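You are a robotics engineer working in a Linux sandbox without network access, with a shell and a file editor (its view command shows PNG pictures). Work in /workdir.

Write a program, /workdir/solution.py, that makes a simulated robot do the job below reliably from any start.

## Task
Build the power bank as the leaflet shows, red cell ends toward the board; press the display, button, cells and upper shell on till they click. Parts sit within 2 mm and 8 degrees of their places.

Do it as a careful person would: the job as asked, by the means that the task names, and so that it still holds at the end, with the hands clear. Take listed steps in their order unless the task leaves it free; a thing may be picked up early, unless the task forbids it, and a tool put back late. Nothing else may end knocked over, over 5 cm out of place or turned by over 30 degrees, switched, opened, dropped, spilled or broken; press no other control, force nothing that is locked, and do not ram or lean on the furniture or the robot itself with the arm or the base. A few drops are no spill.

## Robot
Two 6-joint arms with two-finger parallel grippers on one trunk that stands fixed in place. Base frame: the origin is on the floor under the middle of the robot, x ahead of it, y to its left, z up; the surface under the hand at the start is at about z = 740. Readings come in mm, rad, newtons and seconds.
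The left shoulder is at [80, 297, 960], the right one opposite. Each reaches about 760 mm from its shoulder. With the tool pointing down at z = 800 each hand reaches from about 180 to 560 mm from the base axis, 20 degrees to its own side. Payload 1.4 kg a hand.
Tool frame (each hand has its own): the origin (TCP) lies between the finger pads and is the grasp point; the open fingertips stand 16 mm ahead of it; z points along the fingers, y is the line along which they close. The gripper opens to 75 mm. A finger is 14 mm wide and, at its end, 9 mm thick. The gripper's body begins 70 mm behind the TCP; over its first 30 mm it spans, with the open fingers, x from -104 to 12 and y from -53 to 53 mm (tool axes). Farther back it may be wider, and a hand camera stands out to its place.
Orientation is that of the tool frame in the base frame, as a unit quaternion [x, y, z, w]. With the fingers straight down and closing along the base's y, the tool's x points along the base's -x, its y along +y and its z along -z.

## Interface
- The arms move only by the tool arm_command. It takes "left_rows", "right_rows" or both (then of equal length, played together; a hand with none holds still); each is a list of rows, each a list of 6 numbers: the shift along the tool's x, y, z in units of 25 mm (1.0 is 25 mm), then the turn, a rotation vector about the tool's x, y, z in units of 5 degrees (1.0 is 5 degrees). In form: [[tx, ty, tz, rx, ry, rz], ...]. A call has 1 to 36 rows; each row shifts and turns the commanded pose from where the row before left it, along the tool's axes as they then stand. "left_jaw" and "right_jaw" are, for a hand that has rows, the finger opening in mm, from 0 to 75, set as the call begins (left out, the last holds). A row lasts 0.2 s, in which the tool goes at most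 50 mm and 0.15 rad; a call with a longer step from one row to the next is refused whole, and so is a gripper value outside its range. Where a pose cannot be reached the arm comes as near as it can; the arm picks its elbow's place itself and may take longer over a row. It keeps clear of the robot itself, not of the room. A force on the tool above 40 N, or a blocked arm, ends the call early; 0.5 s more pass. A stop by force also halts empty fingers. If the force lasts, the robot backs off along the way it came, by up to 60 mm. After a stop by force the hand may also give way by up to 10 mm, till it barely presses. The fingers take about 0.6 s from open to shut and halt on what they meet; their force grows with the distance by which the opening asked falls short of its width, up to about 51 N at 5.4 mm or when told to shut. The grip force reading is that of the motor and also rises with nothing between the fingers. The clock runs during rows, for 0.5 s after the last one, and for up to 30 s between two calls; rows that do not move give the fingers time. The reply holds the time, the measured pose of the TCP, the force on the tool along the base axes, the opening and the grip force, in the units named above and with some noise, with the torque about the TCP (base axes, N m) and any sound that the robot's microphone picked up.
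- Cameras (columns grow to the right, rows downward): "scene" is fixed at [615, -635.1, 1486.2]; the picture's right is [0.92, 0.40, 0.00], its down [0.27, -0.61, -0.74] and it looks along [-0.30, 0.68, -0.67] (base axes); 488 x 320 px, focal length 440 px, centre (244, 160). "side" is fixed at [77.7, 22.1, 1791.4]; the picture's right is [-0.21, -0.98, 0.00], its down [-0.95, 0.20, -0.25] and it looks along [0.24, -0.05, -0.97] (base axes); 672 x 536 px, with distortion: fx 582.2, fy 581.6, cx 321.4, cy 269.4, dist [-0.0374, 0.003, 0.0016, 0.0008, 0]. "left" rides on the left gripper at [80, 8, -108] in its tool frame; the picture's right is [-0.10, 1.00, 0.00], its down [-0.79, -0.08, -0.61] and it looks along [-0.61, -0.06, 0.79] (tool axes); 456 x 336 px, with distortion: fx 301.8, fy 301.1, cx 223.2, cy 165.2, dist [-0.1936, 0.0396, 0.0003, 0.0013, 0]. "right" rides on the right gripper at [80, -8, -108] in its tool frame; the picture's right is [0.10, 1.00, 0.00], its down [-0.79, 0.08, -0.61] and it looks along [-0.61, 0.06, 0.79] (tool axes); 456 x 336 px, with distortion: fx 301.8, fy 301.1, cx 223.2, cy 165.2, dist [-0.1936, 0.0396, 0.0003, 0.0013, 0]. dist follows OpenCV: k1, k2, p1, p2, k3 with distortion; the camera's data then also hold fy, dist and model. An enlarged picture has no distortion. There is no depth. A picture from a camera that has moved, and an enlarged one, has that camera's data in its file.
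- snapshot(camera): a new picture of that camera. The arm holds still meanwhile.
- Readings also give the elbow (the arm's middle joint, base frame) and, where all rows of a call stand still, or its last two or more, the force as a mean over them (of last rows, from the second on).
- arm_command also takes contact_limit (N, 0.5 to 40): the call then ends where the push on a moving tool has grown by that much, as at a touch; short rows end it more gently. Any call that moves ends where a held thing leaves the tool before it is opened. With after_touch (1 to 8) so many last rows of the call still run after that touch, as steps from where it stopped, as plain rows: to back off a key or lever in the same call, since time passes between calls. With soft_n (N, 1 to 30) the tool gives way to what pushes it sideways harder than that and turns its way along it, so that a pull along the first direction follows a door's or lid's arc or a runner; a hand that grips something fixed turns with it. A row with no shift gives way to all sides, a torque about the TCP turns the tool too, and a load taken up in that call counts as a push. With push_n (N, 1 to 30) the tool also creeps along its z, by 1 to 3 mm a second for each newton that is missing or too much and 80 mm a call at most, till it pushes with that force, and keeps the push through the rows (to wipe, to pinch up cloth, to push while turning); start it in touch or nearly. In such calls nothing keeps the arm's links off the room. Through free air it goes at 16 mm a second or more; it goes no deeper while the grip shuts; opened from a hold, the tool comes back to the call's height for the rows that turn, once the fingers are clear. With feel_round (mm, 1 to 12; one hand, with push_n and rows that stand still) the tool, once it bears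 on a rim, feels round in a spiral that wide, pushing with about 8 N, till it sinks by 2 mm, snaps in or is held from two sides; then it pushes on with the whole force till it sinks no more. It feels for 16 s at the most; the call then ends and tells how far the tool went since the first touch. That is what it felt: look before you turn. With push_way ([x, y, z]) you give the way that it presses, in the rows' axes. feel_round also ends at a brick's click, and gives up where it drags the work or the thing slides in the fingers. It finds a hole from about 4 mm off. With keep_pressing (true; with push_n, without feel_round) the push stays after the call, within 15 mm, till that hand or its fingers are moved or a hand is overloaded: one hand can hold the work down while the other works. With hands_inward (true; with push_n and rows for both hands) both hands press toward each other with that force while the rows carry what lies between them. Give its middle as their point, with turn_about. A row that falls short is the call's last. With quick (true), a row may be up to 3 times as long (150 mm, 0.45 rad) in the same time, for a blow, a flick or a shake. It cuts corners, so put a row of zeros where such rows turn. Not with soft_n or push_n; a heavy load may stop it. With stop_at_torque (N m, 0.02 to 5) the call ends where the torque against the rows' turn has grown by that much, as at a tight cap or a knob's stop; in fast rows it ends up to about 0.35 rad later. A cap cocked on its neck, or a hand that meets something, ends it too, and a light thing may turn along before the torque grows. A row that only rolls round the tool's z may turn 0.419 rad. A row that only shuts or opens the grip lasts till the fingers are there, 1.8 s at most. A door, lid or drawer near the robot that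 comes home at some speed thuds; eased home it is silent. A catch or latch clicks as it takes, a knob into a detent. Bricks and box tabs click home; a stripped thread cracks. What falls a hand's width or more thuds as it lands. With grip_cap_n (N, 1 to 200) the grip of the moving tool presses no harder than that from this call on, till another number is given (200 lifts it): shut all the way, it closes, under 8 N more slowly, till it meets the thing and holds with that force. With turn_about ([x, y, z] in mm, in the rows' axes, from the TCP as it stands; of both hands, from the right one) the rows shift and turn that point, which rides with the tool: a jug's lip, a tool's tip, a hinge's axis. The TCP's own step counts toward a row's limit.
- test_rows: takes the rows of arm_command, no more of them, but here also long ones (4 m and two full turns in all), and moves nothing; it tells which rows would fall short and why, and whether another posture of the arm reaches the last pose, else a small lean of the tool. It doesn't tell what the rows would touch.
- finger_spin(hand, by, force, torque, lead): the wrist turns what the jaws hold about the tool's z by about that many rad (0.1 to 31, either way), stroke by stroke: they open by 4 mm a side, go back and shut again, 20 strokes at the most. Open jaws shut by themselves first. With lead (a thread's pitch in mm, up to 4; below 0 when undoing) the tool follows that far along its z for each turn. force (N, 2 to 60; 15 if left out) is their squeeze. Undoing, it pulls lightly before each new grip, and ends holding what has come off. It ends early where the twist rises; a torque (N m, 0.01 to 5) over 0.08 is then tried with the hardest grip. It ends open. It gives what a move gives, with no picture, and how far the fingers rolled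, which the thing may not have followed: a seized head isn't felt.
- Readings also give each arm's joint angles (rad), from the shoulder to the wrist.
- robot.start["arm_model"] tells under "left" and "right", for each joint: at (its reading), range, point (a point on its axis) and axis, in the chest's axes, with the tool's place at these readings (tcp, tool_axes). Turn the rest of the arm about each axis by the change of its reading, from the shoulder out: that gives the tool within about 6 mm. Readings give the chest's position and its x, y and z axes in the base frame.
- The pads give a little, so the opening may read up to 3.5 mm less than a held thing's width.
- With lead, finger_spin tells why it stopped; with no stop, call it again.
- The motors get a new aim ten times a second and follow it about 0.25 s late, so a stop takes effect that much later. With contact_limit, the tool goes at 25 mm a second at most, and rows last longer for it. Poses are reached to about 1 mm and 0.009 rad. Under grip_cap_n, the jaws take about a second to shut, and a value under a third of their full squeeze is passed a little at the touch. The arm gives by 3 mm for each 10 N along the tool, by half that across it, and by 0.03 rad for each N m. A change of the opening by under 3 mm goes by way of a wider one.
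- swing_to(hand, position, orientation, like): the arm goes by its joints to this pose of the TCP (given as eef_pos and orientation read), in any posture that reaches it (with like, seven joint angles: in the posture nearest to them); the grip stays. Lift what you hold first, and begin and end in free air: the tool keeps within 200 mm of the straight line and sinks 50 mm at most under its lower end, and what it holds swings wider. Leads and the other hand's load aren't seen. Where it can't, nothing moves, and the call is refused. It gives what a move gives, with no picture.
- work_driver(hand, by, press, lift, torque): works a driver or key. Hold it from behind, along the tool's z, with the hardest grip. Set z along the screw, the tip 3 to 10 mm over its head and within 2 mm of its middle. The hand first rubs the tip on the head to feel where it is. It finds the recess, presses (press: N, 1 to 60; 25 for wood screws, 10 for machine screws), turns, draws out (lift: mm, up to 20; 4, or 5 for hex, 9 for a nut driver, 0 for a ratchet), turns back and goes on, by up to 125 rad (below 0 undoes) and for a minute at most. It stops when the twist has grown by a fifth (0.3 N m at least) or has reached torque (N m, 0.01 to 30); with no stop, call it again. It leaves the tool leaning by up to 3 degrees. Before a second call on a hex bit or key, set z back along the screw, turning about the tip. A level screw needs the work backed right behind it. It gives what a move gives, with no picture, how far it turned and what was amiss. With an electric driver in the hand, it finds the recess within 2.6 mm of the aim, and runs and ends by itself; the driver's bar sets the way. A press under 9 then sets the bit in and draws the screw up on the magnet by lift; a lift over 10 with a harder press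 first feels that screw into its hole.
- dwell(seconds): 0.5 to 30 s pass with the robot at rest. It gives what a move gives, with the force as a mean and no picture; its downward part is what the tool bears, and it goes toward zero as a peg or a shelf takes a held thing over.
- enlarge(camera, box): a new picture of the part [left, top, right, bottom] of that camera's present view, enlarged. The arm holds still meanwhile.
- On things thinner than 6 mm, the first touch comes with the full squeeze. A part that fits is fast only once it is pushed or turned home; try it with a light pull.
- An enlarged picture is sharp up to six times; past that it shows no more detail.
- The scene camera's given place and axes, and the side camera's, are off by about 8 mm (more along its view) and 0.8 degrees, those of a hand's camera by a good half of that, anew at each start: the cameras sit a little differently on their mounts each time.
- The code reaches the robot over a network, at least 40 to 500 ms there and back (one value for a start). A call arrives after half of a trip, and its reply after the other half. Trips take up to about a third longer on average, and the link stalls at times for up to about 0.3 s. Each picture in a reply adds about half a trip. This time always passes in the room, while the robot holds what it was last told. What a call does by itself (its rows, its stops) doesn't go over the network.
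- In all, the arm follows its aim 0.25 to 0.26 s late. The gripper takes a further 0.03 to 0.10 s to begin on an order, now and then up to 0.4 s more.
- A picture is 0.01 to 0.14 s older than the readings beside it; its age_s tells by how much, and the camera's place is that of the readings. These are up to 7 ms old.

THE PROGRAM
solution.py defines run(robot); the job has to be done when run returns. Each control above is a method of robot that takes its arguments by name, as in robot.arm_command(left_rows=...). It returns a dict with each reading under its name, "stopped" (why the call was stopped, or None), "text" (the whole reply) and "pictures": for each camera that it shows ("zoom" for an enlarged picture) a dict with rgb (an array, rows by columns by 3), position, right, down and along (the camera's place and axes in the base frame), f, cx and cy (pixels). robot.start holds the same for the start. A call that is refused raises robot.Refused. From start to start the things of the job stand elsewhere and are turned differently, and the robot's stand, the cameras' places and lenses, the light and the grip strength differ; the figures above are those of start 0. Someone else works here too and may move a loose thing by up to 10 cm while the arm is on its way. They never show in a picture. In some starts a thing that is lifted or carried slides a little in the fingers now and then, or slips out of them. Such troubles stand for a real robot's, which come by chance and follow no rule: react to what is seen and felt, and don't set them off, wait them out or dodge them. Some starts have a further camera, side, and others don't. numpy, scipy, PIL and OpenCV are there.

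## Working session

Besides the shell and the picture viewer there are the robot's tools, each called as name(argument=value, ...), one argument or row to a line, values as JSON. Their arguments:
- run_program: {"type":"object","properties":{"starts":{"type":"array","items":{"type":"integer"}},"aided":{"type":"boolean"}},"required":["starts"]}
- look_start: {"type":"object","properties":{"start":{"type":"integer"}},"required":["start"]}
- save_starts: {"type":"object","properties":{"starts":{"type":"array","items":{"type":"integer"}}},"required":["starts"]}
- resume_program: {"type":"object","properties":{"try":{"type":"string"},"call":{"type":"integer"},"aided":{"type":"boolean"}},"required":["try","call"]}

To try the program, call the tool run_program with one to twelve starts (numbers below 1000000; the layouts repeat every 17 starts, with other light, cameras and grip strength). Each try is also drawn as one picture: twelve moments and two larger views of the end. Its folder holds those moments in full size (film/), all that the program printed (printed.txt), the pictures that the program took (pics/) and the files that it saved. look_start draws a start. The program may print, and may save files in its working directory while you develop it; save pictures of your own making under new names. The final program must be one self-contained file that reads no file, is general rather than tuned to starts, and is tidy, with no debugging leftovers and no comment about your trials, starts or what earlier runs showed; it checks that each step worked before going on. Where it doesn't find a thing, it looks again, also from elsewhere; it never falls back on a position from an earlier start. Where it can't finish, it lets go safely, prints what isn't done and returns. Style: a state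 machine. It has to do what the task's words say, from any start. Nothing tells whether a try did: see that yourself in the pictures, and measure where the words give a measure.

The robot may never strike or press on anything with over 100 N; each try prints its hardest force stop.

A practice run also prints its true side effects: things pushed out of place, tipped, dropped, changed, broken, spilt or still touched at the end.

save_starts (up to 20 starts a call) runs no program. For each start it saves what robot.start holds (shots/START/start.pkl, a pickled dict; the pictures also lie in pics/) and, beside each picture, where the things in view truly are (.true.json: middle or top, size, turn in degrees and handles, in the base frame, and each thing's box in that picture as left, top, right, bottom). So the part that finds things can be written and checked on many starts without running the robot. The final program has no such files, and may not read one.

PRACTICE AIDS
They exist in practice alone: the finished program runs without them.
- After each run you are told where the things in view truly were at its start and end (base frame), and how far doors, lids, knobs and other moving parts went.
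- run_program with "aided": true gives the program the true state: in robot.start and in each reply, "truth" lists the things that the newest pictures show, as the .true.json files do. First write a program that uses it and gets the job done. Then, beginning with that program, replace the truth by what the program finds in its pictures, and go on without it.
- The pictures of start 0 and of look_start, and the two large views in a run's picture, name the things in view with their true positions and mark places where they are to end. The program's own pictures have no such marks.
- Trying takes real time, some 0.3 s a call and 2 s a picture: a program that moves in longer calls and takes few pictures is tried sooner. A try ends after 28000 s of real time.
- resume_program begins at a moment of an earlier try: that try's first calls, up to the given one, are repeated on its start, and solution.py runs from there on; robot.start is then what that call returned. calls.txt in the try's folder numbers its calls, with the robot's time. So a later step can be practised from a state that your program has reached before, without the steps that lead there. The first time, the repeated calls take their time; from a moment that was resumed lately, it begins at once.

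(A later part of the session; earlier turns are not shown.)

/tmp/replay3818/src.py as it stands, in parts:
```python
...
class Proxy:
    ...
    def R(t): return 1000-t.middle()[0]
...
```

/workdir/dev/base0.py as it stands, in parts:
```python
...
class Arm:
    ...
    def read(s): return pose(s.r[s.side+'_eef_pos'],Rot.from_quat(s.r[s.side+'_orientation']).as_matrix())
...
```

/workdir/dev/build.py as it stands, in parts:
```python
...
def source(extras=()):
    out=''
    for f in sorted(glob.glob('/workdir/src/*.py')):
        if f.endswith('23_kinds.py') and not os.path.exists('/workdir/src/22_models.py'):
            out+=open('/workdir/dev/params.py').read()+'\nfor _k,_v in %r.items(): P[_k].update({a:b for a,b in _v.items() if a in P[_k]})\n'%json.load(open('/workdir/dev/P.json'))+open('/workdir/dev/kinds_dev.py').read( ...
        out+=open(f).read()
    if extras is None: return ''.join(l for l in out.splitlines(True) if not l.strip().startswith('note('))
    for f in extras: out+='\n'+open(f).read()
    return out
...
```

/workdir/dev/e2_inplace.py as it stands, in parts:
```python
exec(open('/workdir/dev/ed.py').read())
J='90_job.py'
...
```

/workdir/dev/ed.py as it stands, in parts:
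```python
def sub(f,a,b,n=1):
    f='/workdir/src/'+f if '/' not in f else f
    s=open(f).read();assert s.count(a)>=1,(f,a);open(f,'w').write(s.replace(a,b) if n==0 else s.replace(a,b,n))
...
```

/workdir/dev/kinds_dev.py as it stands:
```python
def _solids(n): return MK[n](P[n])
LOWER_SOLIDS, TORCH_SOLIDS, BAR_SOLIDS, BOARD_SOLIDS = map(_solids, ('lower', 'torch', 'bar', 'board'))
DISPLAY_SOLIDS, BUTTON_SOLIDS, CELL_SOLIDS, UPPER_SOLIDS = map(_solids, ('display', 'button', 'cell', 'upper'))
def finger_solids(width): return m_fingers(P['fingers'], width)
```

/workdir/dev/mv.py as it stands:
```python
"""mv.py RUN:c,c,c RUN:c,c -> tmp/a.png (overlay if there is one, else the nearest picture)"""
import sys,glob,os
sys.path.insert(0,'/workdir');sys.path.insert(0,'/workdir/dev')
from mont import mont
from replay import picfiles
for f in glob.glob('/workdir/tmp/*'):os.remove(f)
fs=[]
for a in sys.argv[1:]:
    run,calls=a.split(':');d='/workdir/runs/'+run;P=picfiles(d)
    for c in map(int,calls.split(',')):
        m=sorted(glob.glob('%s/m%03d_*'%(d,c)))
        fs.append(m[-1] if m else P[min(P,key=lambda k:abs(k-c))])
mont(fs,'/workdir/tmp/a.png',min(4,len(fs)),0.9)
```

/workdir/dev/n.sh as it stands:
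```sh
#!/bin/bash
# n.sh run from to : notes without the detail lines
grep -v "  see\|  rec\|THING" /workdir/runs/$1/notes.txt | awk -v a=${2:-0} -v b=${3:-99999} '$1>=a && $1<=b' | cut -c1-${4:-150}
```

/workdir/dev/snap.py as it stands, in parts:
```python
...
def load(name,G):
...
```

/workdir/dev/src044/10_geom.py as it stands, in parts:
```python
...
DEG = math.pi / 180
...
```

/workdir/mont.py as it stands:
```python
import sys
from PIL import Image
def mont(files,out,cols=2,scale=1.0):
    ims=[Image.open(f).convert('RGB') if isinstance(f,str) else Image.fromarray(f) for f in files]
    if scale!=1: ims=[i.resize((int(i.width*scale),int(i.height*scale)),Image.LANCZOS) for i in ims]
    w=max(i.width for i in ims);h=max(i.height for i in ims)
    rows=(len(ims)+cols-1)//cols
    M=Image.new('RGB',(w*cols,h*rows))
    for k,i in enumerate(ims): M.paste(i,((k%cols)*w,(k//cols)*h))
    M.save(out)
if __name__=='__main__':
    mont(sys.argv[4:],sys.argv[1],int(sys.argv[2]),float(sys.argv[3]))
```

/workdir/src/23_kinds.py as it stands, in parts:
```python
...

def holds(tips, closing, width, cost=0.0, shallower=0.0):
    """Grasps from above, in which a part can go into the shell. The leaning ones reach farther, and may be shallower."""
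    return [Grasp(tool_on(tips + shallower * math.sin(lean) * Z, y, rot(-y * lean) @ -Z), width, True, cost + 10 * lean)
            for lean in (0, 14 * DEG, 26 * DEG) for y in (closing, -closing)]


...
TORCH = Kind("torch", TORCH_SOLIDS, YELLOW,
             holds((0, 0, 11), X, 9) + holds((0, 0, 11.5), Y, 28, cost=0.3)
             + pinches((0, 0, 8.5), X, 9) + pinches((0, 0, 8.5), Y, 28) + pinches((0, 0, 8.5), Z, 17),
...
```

```bash
cd /workdir; python3 - <<'E'
exec(open('dev/ed.py').read())
sub('23_kinds.py','def holds(tips, closing, width, cost=0.0, shallower=0.0):','def holds(tips, closing, width, cost=0.0, shallower=0.0, leans=(0, 14, 26)):')
sub('23_kinds.py','for lean in (0, 14 * DEG, 26 * DEG) for y','for lean in np.multiply(leans, DEG) for y')
sub('23_kinds.py','holds((0, 0, 11.5), Y, 28, cost=0.3)','holds((0, 0, 11.5), Y, 28, cost=0.3, leans=(0, 14))')
E
python3 dev/build.py dev/hooks.py
```

```text
(no output)
```

run_program(
  starts=[296,313,330,254,255,256],
)

```text
start 296: the program ran to its end; ended at 2072 s after 951 calls; force stops 0; side effects: none; picture: runs/047_start296/film.png
truly, at the start (base frame, mm): white lower shell middle [465.0, 50.0, 747.0], turned 136.0 degrees; black contact bar middle [347.0, -94.0, 748.0], turned -102.0 degrees; yellow torch module middle [321.0, -12.0, 748.0], turned 81.0 degrees; green charger board middle [383.0, 15.0, 744.0], turned -40.0 degrees; blue charge display middle [383.0, -263.0, 750.0], turned 126.0 degrees; red button cap middle [349.0, -393.0, 748.0], turned -60.0 degrees; purple cell middle [566.0, 40.0, 751.0], turned 119.0 degrees; purple cell middle [285.0, -176.0, 749.0], turned -12.0 degrees; purple cell middle [500.0, -141.0, 752.0], turned -65.0 degrees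; purple cell middle [698.0, 142.0, 749.0], turned -49.0 degrees; grey upper shell middle [555.0, 165.0, 748.0], turned 43.0 degrees; red banana plug middle [213.0, -394.0, 745.0], turned -135.0 degrees; red test lead middle [113.0, -340.0, 743.0]; red banana plug middle [168.0, -440.0, 745.0], turned -135.0 degrees; leaflet middle [759.0, -259.0, 873.0], turned -148.0 degrees; black banana plug middle [121.0, -486.0, 745.0], turned -135.0 degrees
truly, at the end (base frame, mm): white lower shell middle [466.0, 47.0, 747.0], turned 135.0 degrees; black contact bar middle [472.0, 41.0, 750.0], turned -45.0 degrees; yellow torch module middle [527.0, -13.0, 751.0], turned 135.0 degrees; green charger board middle [412.0, 101.0, 749.0], turned 136.0 degrees; blue charge display middle [423.0, 101.0, 754.0], turned 136.0 degrees; red button cap middle [409.0, 87.0, 757.0], turned 88.0 degrees; purple cell middle [455.0, 74.0, 752.0], turned 135.0 degrees; purple cell middle [490.0, 8.0, 752.0], turned 135.0 degrees; purple cell middle [506.0, 23.0, 752.0], turned 135.0 degrees; purple cell middle [439.0, 58.0, 752.0], turned 135.0 degrees; grey upper shell middle [466.0, 47.0, 755.0], turned 135.0 degrees; red banana plug middle [213.0, -394.0, 745.0], turned -135.0 degrees
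Interrupted: the left arm was stopped: stopped in row 8 (left hand): the held thing left the tool; the commanded pose is now the measured one
The power bank is built.

start 313: the program ran to its end; ended at 1943 s after 811 calls; force stops 0; side effects: none; picture: runs/047_start313/film.png
truly, at the start (base frame, mm): white lower shell middle [465.0, 50.0, 747.0], turned 136.0 degrees; black contact bar middle [347.0, -94.0, 748.0], turned -102.0 degrees; yellow torch module middle [321.0, -12.0, 748.0], turned 81.0 degrees; green charger board middle [383.0, 15.0, 744.0], turned -40.0 degrees; blue charge display middle [383.0, -263.0, 750.0], turned 126.0 degrees; red button cap middle [349.0, -393.0, 748.0], turned -60.0 degrees; purple cell middle [566.0, 40.0, 751.0], turned 119.0 degrees; purple cell middle [285.0, -176.0, 749.0], turned -12.0 degrees; purple cell middle [500.0, -141.0, 752.0], turned -65.0 degrees; purple cell middle [698.0, 142.0, 749.0], turned -49.0 degrees; grey upper shell middle [555.0, 165.0, 748.0], turned 43.0 degrees; leaflet middle [759.0, -259.0, 873.0], turned -148.0 degrees; black banana plug middle [121.0, -486.0, 745.0], turned -135.0 degrees
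truly, at the end (base frame, mm): white lower shell middle [467.0, 49.0, 747.0], turned 136.0 degrees; black contact bar middle [473.0, 43.0, 750.0], turned -44.0 degrees; yellow torch module middle [529.0, -10.0, 751.0], turned 136.0 degrees; green charger board middle [412.0, 102.0, 749.0], turned 136.0 degrees; blue charge display middle [422.0, 102.0, 754.0], turned -44.0 degrees; red button cap middle [408.0, 87.0, 757.0], turned 65.0 degrees; purple cell middle [507.0, 26.0, 752.0], turned 136.0 degrees; purple cell middle [455.0, 76.0, 752.0], turned 136.0 degrees; purple cell middle [492.0, 10.0, 752.0], turned 136.0 degrees; purple cell middle [440.0, 60.0, 752.0], turned 136.0 degrees; grey upper shell middle [467.0, 49.0, 755.0], turned 136.0 degrees
The power bank is built.

start 330: the program ran to its end; ended at 1980 s after 972 calls; force stops 0; side effects: none; picture: runs/047_start330/film.png
truly, at the start (base frame, mm): white lower shell middle [465.0, 50.0, 747.0], turned 136.0 degrees; black contact bar middle [347.0, -94.0, 748.0], turned -102.0 degrees; yellow torch module middle [321.0, -12.0, 748.0], turned 81.0 degrees; green charger board middle [383.0, 15.0, 744.0], turned -40.0 degrees; blue charge display middle [383.0, -263.0, 750.0], turned 126.0 degrees; red button cap middle [349.0, -393.0, 748.0], turned -60.0 degrees; purple cell middle [566.0, 40.0, 751.0], turned 119.0 degrees; purple cell middle [285.0, -176.0, 749.0], turned -12.0 degrees; purple cell middle [500.0, -141.0, 752.0], turned -65.0 degrees; purple cell middle [698.0, 142.0, 749.0], turned -49.0 degrees; grey upper shell middle [555.0, 165.0, 748.0], turned 43.0 degrees; red banana plug middle [213.0, -394.0, 745.0], turned -135.0 degrees; red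 test lead middle [113.0, -340.0, 743.0]
truly, at the end (base frame, mm): white lower shell middle [473.0, 54.0, 747.0], turned 135.0 degrees; black contact bar middle [479.0, 48.0, 750.0], turned -44.0 degrees; yellow torch module middle [533.0, -6.0, 751.0], turned 135.0 degrees; green charger board middle [419.0, 108.0, 749.0], turned 135.0 degrees; red button cap middle [415.0, 94.0, 757.0], turned 65.0 degrees; purple cell middle [512.0, 30.0, 752.0], turned 135.0 degrees; purple cell middle [462.0, 81.0, 752.0], turned 135.0 degrees; purple cell middle [497.0, 14.0, 752.0], turned 135.0 degrees; purple cell middle [446.0, 65.0, 752.0], turned 135.0 degrees; grey upper shell middle [473.0, 54.0, 755.0], turned 135.0 degrees; red banana plug middle [213.0, -394.0, 745.0], turned -135.0 degrees
The power bank is built.

start 254: the program ran to its end; ended at 1604 s after 664 calls; force stops 0; side effects: none; picture: runs/047_start254/film.png
truly, at the start (base frame, mm): white lower shell middle [275.0, -23.0, 747.0], turned -101.0 degrees; black contact bar middle [421.0, -160.0, 742.0], turned 79.0 degrees; yellow torch module middle [203.0, 141.0, 748.0], turned 102.0 degrees; green charger board middle [533.0, 82.0, 744.0], turned -164.0 degrees; blue charge display middle [494.0, 185.0, 749.0], turned -108.0 degrees; red button cap middle [249.0, 158.0, 748.0], turned -49.0 degrees; purple cell middle [462.0, 87.0, 752.0], turned 79.0 degrees; purple cell middle [305.0, -156.0, 749.0], turned -165.0 degrees; purple cell middle [273.0, 145.0, 749.0], turned 107.0 degrees; purple cell middle [484.0, -199.0, 749.0], turned 2.0 degrees; grey upper shell middle [301.0, 327.0, 748.0], turned 44.0 degrees; red test lead middle [270.0, -360.0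, 743.0]; red banana plug middle [379.0, -392.0, 745.0], turned -90.0 degrees; red banana plug middle [379.0, -328.0, 745.0], turned -90.0 degrees; black banana plug middle [380.0, -458.0, 745.0], turned -90.0 degrees
truly, at the end (base frame, mm): white lower shell middle [275.0, -27.0, 747.0], turned -101.0 degrees; black contact bar middle [276.0, -17.0, 750.0], turned 79.0 degrees; yellow torch module middle [291.0, 58.0, 751.0], turned -101.0 degrees; green charger board middle [261.0, -102.0, 749.0], turned -99.0 degrees; blue charge display middle [255.0, -93.0, 754.0], turned -99.0 degrees; red button cap middle [275.0, -97.0, 757.0], turned 5.0 degrees; purple cell middle [259.0, -51.0, 752.0], turned -101.0 degrees; purple cell middle [272.0, 20.0, 752.0], turned -100.0 degrees; purple cell middle [294.0, 16.0, 752.0], turned -101.0 degrees; purple cell middle [281.0, -55.0, 752.0], turned -101.0 degrees; grey upper shell middle [275.0, -27.0, 755.0], turned -101.0 degrees; red banana plug middle [379.0, -328.0, 745.0], turned -90.0 degrees; red test lead middle [270.0, -360.0, 743.0]; red banana plug middle [379.0, -392.0, 745.0], turned -90.0 degrees
The power bank is built.

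start 255: the program ran to its end; ended at 1843 s after 874 calls; force stops 1, the hardest at 40 N; side effects: none; picture: runs/047_start255/film.png
truly, at the start (base frame, mm): white lower shell middle [291.0, -83.0, 747.0], turned -114.0 degrees; black contact bar middle [553.0, 36.0, 744.0], turned 0.0 degrees; yellow torch module middle [435.0, 43.0, 751.0], turned 63.0 degrees; green charger board middle [380.0, 233.0, 746.0], turned -154.0 degrees; blue charge display middle [491.0, -74.0, 750.0], turned 47.0 degrees; red button cap middle [223.0, 167.0, 748.0], turned -58.0 degrees; purple cell middle [290.0, 221.0, 749.0], turned 165.0 degrees; purple cell middle [381.0, 158.0, 751.0], turned -175.0 degrees; purple cell middle [511.0, 203.0, 752.0], turned -150.0 degrees; purple cell middle [272.0, 325.0, 749.0], turned -97.0 degrees; grey upper shell middle [329.0, 409.0, 748.0], turned -6.0 degrees; red test lead middle [320.0, -360.0, 743.0]; red banana plug middle [430.0, -392.0, 745.0], turned -90.0 degrees; black banana plug middle [430.0, -458.0, 745.0], turned -90.0 degrees; red banana plug middle [430.0, -328.0, 745.0], turned -90.0 degrees
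truly, at the end (base frame, mm): white lower shell middle [280.0, -79.0, 747.0], turned -110.0 degrees; black contact bar middle [283.0, -70.0, 750.0], turned 70.0 degrees; yellow torch module middle [310.0, 2.0, 751.0], turned -110.0 degrees; green charger board middle [254.0, -150.0, 749.0], turned -110.0 degrees; blue charge display middle [250.0, -141.0, 754.0], turned 69.0 degrees; red button cap middle [268.0, -147.0, 757.0], turned -142.0 degrees; purple cell middle [306.0, -40.0, 752.0], turned -110.0 degrees; purple cell middle [261.0, -100.0, 752.0], turned -110.0 degrees; purple cell middle [281.0, -108.0, 752.0], turned -110.0 degrees; purple cell middle [285.0, -33.0, 752.0], turned -111.0 degrees; grey upper shell middle [280.0, -79.0, 755.0], turned -110.0 degrees; red test lead middle [320.0, -360.0, 743.0]; red banana plug middle [430.0, -328.0, 745.0], turned -90.0 degrees; red banana plug middle [430.0, -392.0, 745.0], turned -90.0 degrees
Interrupted: the right arm was stopped: stopped in row 1 (right hand): the force on the tool passed its limit at 40 N (the readings are from after the stop); the commanded pose is now the measured one
Interrupted: the left arm was stopped: stopped in row 10 (left hand): the held thing left the tool; the commanded pose is now the measured one
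The power bank is built.

start 256: the program ran to its end; ended at 1641 s after 805 calls; force stops 0; side effects: none; picture: runs/047_start256/film.png
truly, at the start (base frame, mm): white lower shell middle [349.0, -147.0, 747.0], turned -82.0 degrees; black contact bar middle [502.0, 121.0, 751.0], turned -130.0 degrees; yellow torch module middle [544.0, 15.0, 751.0], turned -92.0 degrees; green charger board middle [604.0, -37.0, 746.0], turned -24.0 degrees; blue charge display middle [598.0, 15.0, 749.0], turned 51.0 degrees; red button cap middle [548.0, 122.0, 751.0], turned -168.0 degrees; purple cell middle [369.0, 188.0, 749.0], turned -71.0 degrees; purple cell middle [382.0, 55.0, 749.0], turned -103.0 degrees; purple cell middle [422.0, 192.0, 749.0], turned -91.0 degrees; purple cell middle [314.0, 126.0, 749.0], turned -104.0 degrees; grey upper shell middle [417.0, 357.0, 748.0], turned 21.0 degrees; red test lead middle [370.0, -410.0, 743.0]; red banana plug middle [479.0, -378.0, 745.0], turned -90.0 degrees; red banana plug middle [479.0, -442.0, 745.0], turned -90.0 degrees
truly, at the end (base frame, mm): white lower shell middle [349.0, -152.0, 747.0], turned -83.0 degrees; black contact bar middle [348.0, -143.0, 750.0], turned -83.0 degrees; yellow torch module middle [338.0, -67.0, 751.0], turned -83.0 degrees; green charger board middle [358.0, -228.0, 749.0], turned -82.0 degrees; blue charge display middle [350.0, -222.0, 754.0], turned -83.0 degrees; red button cap middle [370.0, -219.0, 757.0], turned 22.0 degrees; purple cell middle [341.0, -180.0, 752.0], turned -83.0 degrees; purple cell middle [332.0, -109.0, 752.0], turned -83.0 degrees; purple cell middle [363.0, -177.0, 752.0], turned -82.0 degrees; purple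 cell middle [354.0, -106.0, 752.0], turned -83.0 degrees; grey upper shell middle [349.0, -152.0, 755.0], turned -83.0 degrees; red test lead middle [370.0, -410.0, 743.0]
The power bank is built.
```

```bash
cd /workdir; for s in 255 330 296 313; do python3 dev/s.py 047_start$s | cut -c1-240; done
```

```text
== 047_start255 (left hand): the held thing left the tool; the commanded pose is now the measured one | The power bank is built.
95 torc L6 2: a1 g(0,-0,0) a3 D0(0.7,0.2) c1 I=0.55 
135 cont L92~ 17: 
139 cont L90~ 19: a2 g(-1,1,0) aside 
168 cont R105~ 10: a2 g(-2,-2,2) aside 
197 cont R108~ 14: a1 g(-0,-1,-1) <stopped in row 1 (right hand): the force on the tool passed> 
213 cont R97~ 14: a2 g(-0,-0,-0) aside 
247 cont R100~ 10: a1 g(1,-3,-1) aside 
281 cont R1 2: a2 g(0,-1,2) a2 D1(-0.5,-0.1) c1 I=0.32 
312 boar L1~ 6: a2 g(-3,-2,1) aside 
345 boar R1 2: a2 g(0,1,1) a4 D-0(-0.8,0.3) c0 I=0.54 
382 disp R9~ 6: a2 g(2,1,2) aside 
414 disp R7 2: a1 g(-2,1,0) a3 D0(0.0,0.0) ! P0 I=0.55 
447 butt L10~ 9: a1 g(-0,1,0) aside 
474 butt R1 4: a1 g(-0,0,1) a5 D1(-1.0,0.6) ! P-1 I=0.61 
513 cell L0 2: a2 g(1,2,0) <stopped in row 10 (left hand): the held thing left the tool;> ?cel 
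549 cell L0 2: a2 g(0,1,0) a5 D-2(0.2,-1.2) c-2 I=0.83 a4 ! F-1 I=1.77 
596 cell L1~ 6: a2 g(-0,0,0) aside 
622 cell L0 2: a2 g(0,3,0) a6 D-0(-0.9,-2.5) c-0 I=0.94 a2 ! F-0 I=0.53 
673 cell L1~ 6: a3 g(-2,-1,1) aside 
700 cell R1 2: a2 g(0,1,1) a2 D-1(-0.2,-0.7) c-1 I=1.25 a2 ! F0 I=0.75 
744 cell L3~ 6: a2 g(-2,-3,1) aside 
773 cell R1 2: a1 g(1,2,0) a5 D-0(0.4,0.6) c-0 I=1.22 a3 ! F-0 I=2.51 
830 uppe L0 2: a2 g(0,2,2) a6 ! D1(-0.1,1.5) P1 I=3.69
== 047_start330 The power bank is built.
135 torc L7~ 11: a2 g(1,-1,1) aside 
165 torc R4 7: a3 g(0,-1,1) a2 aside 
208 torc R4 8: a2 g(-0,-1,1) a3 D2(-2.0,-7.2) a4 D0(-0.7,-0.8) c0 I=0.56 
255 cont L2 5: a3 g(-2,-1,1) a4 D-0(-0.8,-0.5) c-0 I=0.22 
297 boar R0~ 6: a2 g(-0,-1,0) aside 
329 boar L1 2: a2 g(-1,0,1) a3 D1(-1.5,0.5) c1 I=0.77 
366 disp R1~ 6: a1 g(-0,1,2) aside 
398 disp L1 2: a2 g(0,-2,2) a7 D0(-1.4,0.5) P0 c-0 I=2.06 a4 ! F1 I=1.23 
465 butt R6~ 6: a2 g(-1,-0,1) aside 
497 butt L1 2: a2 g(-1,5,-0) a1 D-1(-0.2,0.6) ! P-2 I=1.27 
532 cell L5 9: a2 g(0,1,-0) a7 D-0(-2.4,1.6) c-0 I=0.63 a3 ! F-0 I=1.87 
587 cell R0~ 11: a1 g(2,-0,-0) aside 
619 cell L5 7: a3 g(1,-2,0) a3 D-0(-4.1,0.1) c0 I=0.87 a3 ! F1 I=0.69 
673 cell R8~ 8: a1 g(-4,2,-1) aside 
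707 cell L1 4: a2 g(-4,-1,-1) a1 aside 
748 cell L1 5: a2 g(-1,-2,-0) a4 D0(-0.4,-1.1) c0 I=0.77 a2 ! F0 I=0.66 
794 cell Lr~ 12: a2 g(-2,0,2) aside 
825 cell L1 3: a4 g(-2,3,-1) a3 D1(-1.1,-2.3) c1 I=1.10 a1 ! F-1 I=0.33 
874 uppe L4~ 9: a1 g(-1,-2,-0) aside 
903 uppe L3 5: a2 g(2,2,2) aside 
936 uppe L3 6: a1 g(-0,-0,-0) a3 D8(-2.3,-1.1) ! P3 I=2.51
== 047_start296 (left hand): the held thing left the tool; the commanded pose is now the measured one | The power bank is built.
97 torc L7~ 11: ?tor 
104 torc L7~ 11: a1 g(1,-0,4) aside 
128 torc R4 7: a4 g(-0,-0,-0) a2 D0(-0.3,-0.3) c0 I=0.47 
166 cont L2 5: a1 g(-2,0,0) a5 D4(-4.9,-0.2) a4 D-1(1.9,0.1) c-1 I=0.76 
218 boar R0~ 6: a2 g(2,1,-0) aside 
249 boar L1 2: a2 g(1,-0,-0) a3 D7(-0.8,1.4) a4 D0(-0.9,0.8) c0 I=0.83 
297 disp R0~ 6: a2 g(-2,-2,0) aside 
329 disp L1 2: a3 g(0,0,1) a6 D-0(0.1,-0.4) ! P-1 I=0.82 
375 butt R6~ 6: a2 g(-3,-2,-1) aside 
408 butt L1 2: a2 g(-0,1,1) a4 D-1(-0.9,0.4) ! P-1 I=0.99 
449 cell L5 8: a2 g(-0,0,2) <stopped in row 8 (left hand): the held thing left the tool;> 
492 cell R0~ 11: a1 g(1,0,2) aside 
523 cell L5 7: a2 g(-4,-0,2) a2 D-0(-1.0,-0.1) c-0 I=1.15 a6 ! F3 I=0.20 
575 cell R8~ 11: a2 g(-6,3,-1) aside 
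608 cell L5 7: a1 g(-1,-2,3) aside 
637 cell L3 8: a2 g(3,3,1) a7 D-0(-0.7,0.1) c0 I=1.12 a3 ! F0 I=0.57 
690 cell L13~ 9: a3 g(0,3,-1) aside 
725 cell L1 3: a1 g(1,-1,-0) a2 D0(-0.7,-0.7) c1 I=0.85 a4 ! F0 I=0.77 
766 cell Lr~ 12: a2 g(-1,4,5) aside 
798 cell L1 3: a4 g(-0,-2,-1) a3 D0(0.4,0.7) c0 I=1.21 a2 ! F0 I=0.60 
851 uppe L4~ 9: a2 g(-2,-1,0) aside 
880 uppe L3 5: a1 g(0,2,2) aside 
911 uppe L3 6: a2 g(1,-2,-0) a3 D-0(-1.9,0.1) ! P-1 I=1.28
== 047_start313 The power bank is built.
107 torc L7~ 11: a2 g(0,3,-1) aside 
139 torc R4 7: a2 g(0,-1,0) aside 
175 torc R4 8: a1 g(1,2,-0) a4 D0(-1.6,-1.0) c0 I=0.25 
208 cont L2 5: a3 g(-0,-1,0) a2 D-1(0.4,-0.7) c-1 I=0.30 
245 boar R0~ 6: a3 g(-1,2,-0) aside 
278 boar L1 2: a2 g(-1,0,1) a4 D0(0.5,1.5) c0 I=0.99 
316 disp R1~ 6: a1 g(-1,-0,-0) aside 
344 disp L1 2: a2 g(0,-1,2) a3 D1(0.5,0.3) ! P-1 I=2.05 
382 butt R6~ 6: a4 g(1,1,1) aside 
418 butt L1 2: a3 g(-2,0,-0) a2 D-0(-0.4,0.4) ! P-2 I=1.21 
455 cell L5 9: a2 g(-0,-0,1) a2 D-0(-0.6,-0.4) c-0 I=0.82 a2 ! F1 I=0.69 
501 cell R0~ 11: a1 g(1,-0,-1) aside 
532 cell L5 7: a2 g(-2,-1,1) a3 D-1(-1.5,1.1) c-0 I=1.21 a5 ! F0 I=1.13 
582 cell R8~ 8: a2 g(-2,1,-0) aside 
611 cell L1 4: a1 g(-1,-0,0) a3 D1(0.4,1.1) c1 I=1.00 a3 ! F0 I=3.51 
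658 cell Lr~ 12: a2 g(-0,1,-0) aside 
687 cell L1 3: a2 g(0,-1,2) a5 D0(-0.8,-0.6) c0 I=1.13 a4 ! F1 I=0.81 
738 uppe L4~ 9: a3 g(2,3,1) aside 
771 uppe L3 5: a2 g(1,-0,2) a4 D1(-0.4,-0.4) ! P-1 I=1.08
```

```bash
cd /workdir; bash dev/n.sh 047_start255 195 216 260; python3 - <<'E'
import pickle,numpy as np
from scipy.spatial.transform import Rotation as R
start,rep=pickle.load(open('runs/047_start255/replies.pkl','rb'))
for c in range(202,213):
    n,k,r=rep[c]
    if n in('arm_command','swing_to'):
        M=R.from_quat(r['right_orientation']).as_matrix()
        print(c+1,n,len(k.get('right_rows',[])),k.get('right_jaw'),k.get('grip_cap_n'),r['right_eef_pos'],'tip',(r['right_eef_pos']+M@[0,0,16]).round(1),'z',M[:,2].round(2),'y',M[:,1].round(2),r['right_force'],r['right_width'],r['right_grasp_force'],r['right_joint angles'])
    else: print(c+1,n)
E
python3 dev/mv.py 047_start255:197,205,207,213 047_start330:972
```

```text
197 set aside True [-3.7 -0.9 2.5 | -0.2 90.0 0.3]
197 MOVE contact bar right 108 False 14.45
204 align 0 0.93 [-0.2 -1.0 -2.1 | -0.3 -0.3 0.2]
210 at grip [-0.1 -1.2 -0.8 | -0.4 -0.2 0.2]
211 REPLY stopped in row 1 (right hand): the force on the tool passed its limit at 40 N (the readings are from after the stop); the commanded pose is now the measured one ['stopped in row 1 (right hand): the force on the tool passed its limit at 40 N (the read
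213 MOVE contact bar right 97 False 14.50
203 arm_command 28 None None [310.2, -223.5, 768.0] tip [ 309.7 -223.8  752. ] z [-0.03 -0.02 -1.  ] y [-0.87 -0.49  0.03] [-0.3, -1.0, 2.2] 51.6 0.0 [0.468, 0.353, 0.0, 2.374, 0.45, 1.576, -1.609]
204 enlarge
205 arm_command 1 34.0 200 [310.5, -223.4, 768.0] tip [ 310.  -223.7  752. ] z [-0.03 -0.02 -1.  ] y [-0.87 -0.48  0.03] [-0.7, -0.2, 0.5] 33.5 0.1 [0.468, 0.353, 0.0, 2.374, 0.45, 1.576, -1.609]
206 arm_command 9 None None [311.4, -222.6, 757.5] tip [ 310.9 -222.9  741.5] z [-0.03 -0.02 -1.  ] y [-0.87 -0.49  0.04] [1.5, 0.8, -1.7] 33.3 0.0 [0.469, 0.398, 0.0, 2.379, 0.401, 1.576, -1.613]
207 arm_command 5 None None [311.4, -222.5, 757.4] tip [ 310.9 -222.8  741.4] z [-0.03 -0.02 -1.  ] y [-0.87 -0.49  0.04] [-0.5, -0.3, 2.2] 33.3 0.1 [0.469, 0.398, 0.0, 2.381, 0.4, 1.576, -1.613]
208 arm_command 5 None None [311.4, -222.4, 757.3] tip [ 310.9 -222.7  741.3] z [-0.03 -0.02 -1.  ] y [-0.87 -0.49  0.04] [-0.2, 0.5, 4.0] 33.5 0.1 [0.471, 0.398, 0.0, 2.381, 0.398, 1.576, -1.611]
209 arm_command 5 None None [311.5, -223.6, 755.7] tip [ 311.  -224.   739.7] z [-0.03 -0.02 -1.  ] y [-0.87 -0.48  0.04] [0.4, 0.8, 4.6] 33.5 0.1 [0.468, 0.398, 0.0, 2.381, 0.398, 1.578, -1.613]
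210 arm_command 5 None None [311.3, -223.2, 755.6] tip [ 310.9 -223.6  739.6] z [-0.03 -0.02 -1.  ] y [-0.87 -0.49  0.04] [-3.2, -0.5, 8.2] 33.3 0.1 [0.469, 0.4, 0.0, 2.381, 0.398, 1.578, -1.609]
211 arm_command 1 0.0 20.0 [312.1, -223.1, 755.9] tip [ 311.8 -223.4  739.9] z [-0.02 -0.02 -1.  ] y [-0.87 -0.49  0.03] [-0.1, 0.2, -0.7] 21.5 0.1 [0.471, 0.4, 0.0, 2.381, 0.389, 1.58, -1.607]
212 arm_command 5 None None [309.6, -224.0, 810.0] tip [ 309.2 -224.4  794. ] z [-0.03 -0.02 -1.  ] y [-0.87 -0.49  0.04] [0.5, -0.5, -3.1] 21.5 0.1 [0.471, 0.213, 0.0, 2.325, 0.641, 1.58, -1.609]
213 swing_to 0 None None [310.7, -225.0, 810.3] tip [ 310.2 -225.4  794.3] z [-0.03 -0.02 -1.  ] y [-0.87 -0.49  0.04] [-4.4, -1.9, 1.5] 21.5 0.0 [0.469, 0.213, 0.0, 2.325, 0.639, 1.58, -1.611]
```

View /workdir/tmp/a.png

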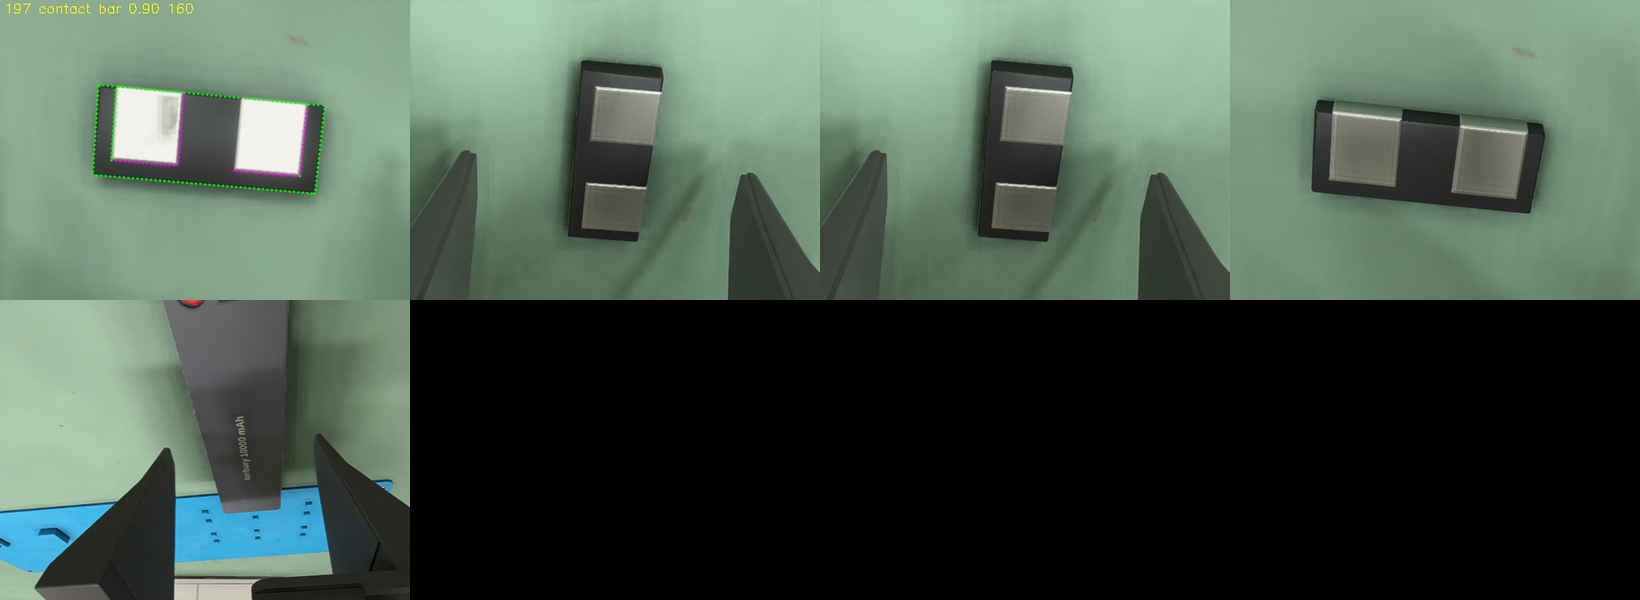

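```bash
cd /workdir && ls && wc -l src/*.py && cat dev/build.py
```

```text
dev
mont.py
pics
runs
shots
snaps
solution.py
src
start0
tmp
   103 src/10_geom.py
    96 src/20_shapes.py
    76 src/22_models.py
   115 src/23_kinds.py
    37 src/25_palette.py
   251 src/30_vision.py
    74 src/40_belief.py
   277 src/50_arm.py
   216 src/60_world.py
   266 src/65_search.py
   160 src/70_room.py
   256 src/80_plan.py
   479 src/90_job.py
  2406 total
"""build.py [extra files]: src + dev models + extras -> solution.py"""
import glob,sys,json,os
def source(extras=()):
    out=''
    for f in sorted(glob.glob('/workdir/src/*.py')):
        if f.endswith('23_kinds.py') and not os.path.exists('/workdir/src/22_models.py'):
            out+=open('/workdir/dev/params.py').read()+'\nfor _k,_v in %r.items(): P[_k].update({a:b for a,b in _v.items() if a in P[_k]})\n'%json.load(open('/workdir/dev/P.json'))+open('/workdir/dev/kinds_dev.py').read()
        out+=open(f).read()
    if extras is None: return ''.join(l for l in out.splitlines(True) if not l.strip().startswith('note('))
    for f in extras: out+='\n'+open(f).read()
    return out
if __name__=='__main__':
    s=source(sys.argv[1:] or None).rstrip('\n')+'\n';compile(s,'solution.py','exec');open('/workdir/solution.py','w').write(s)
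```

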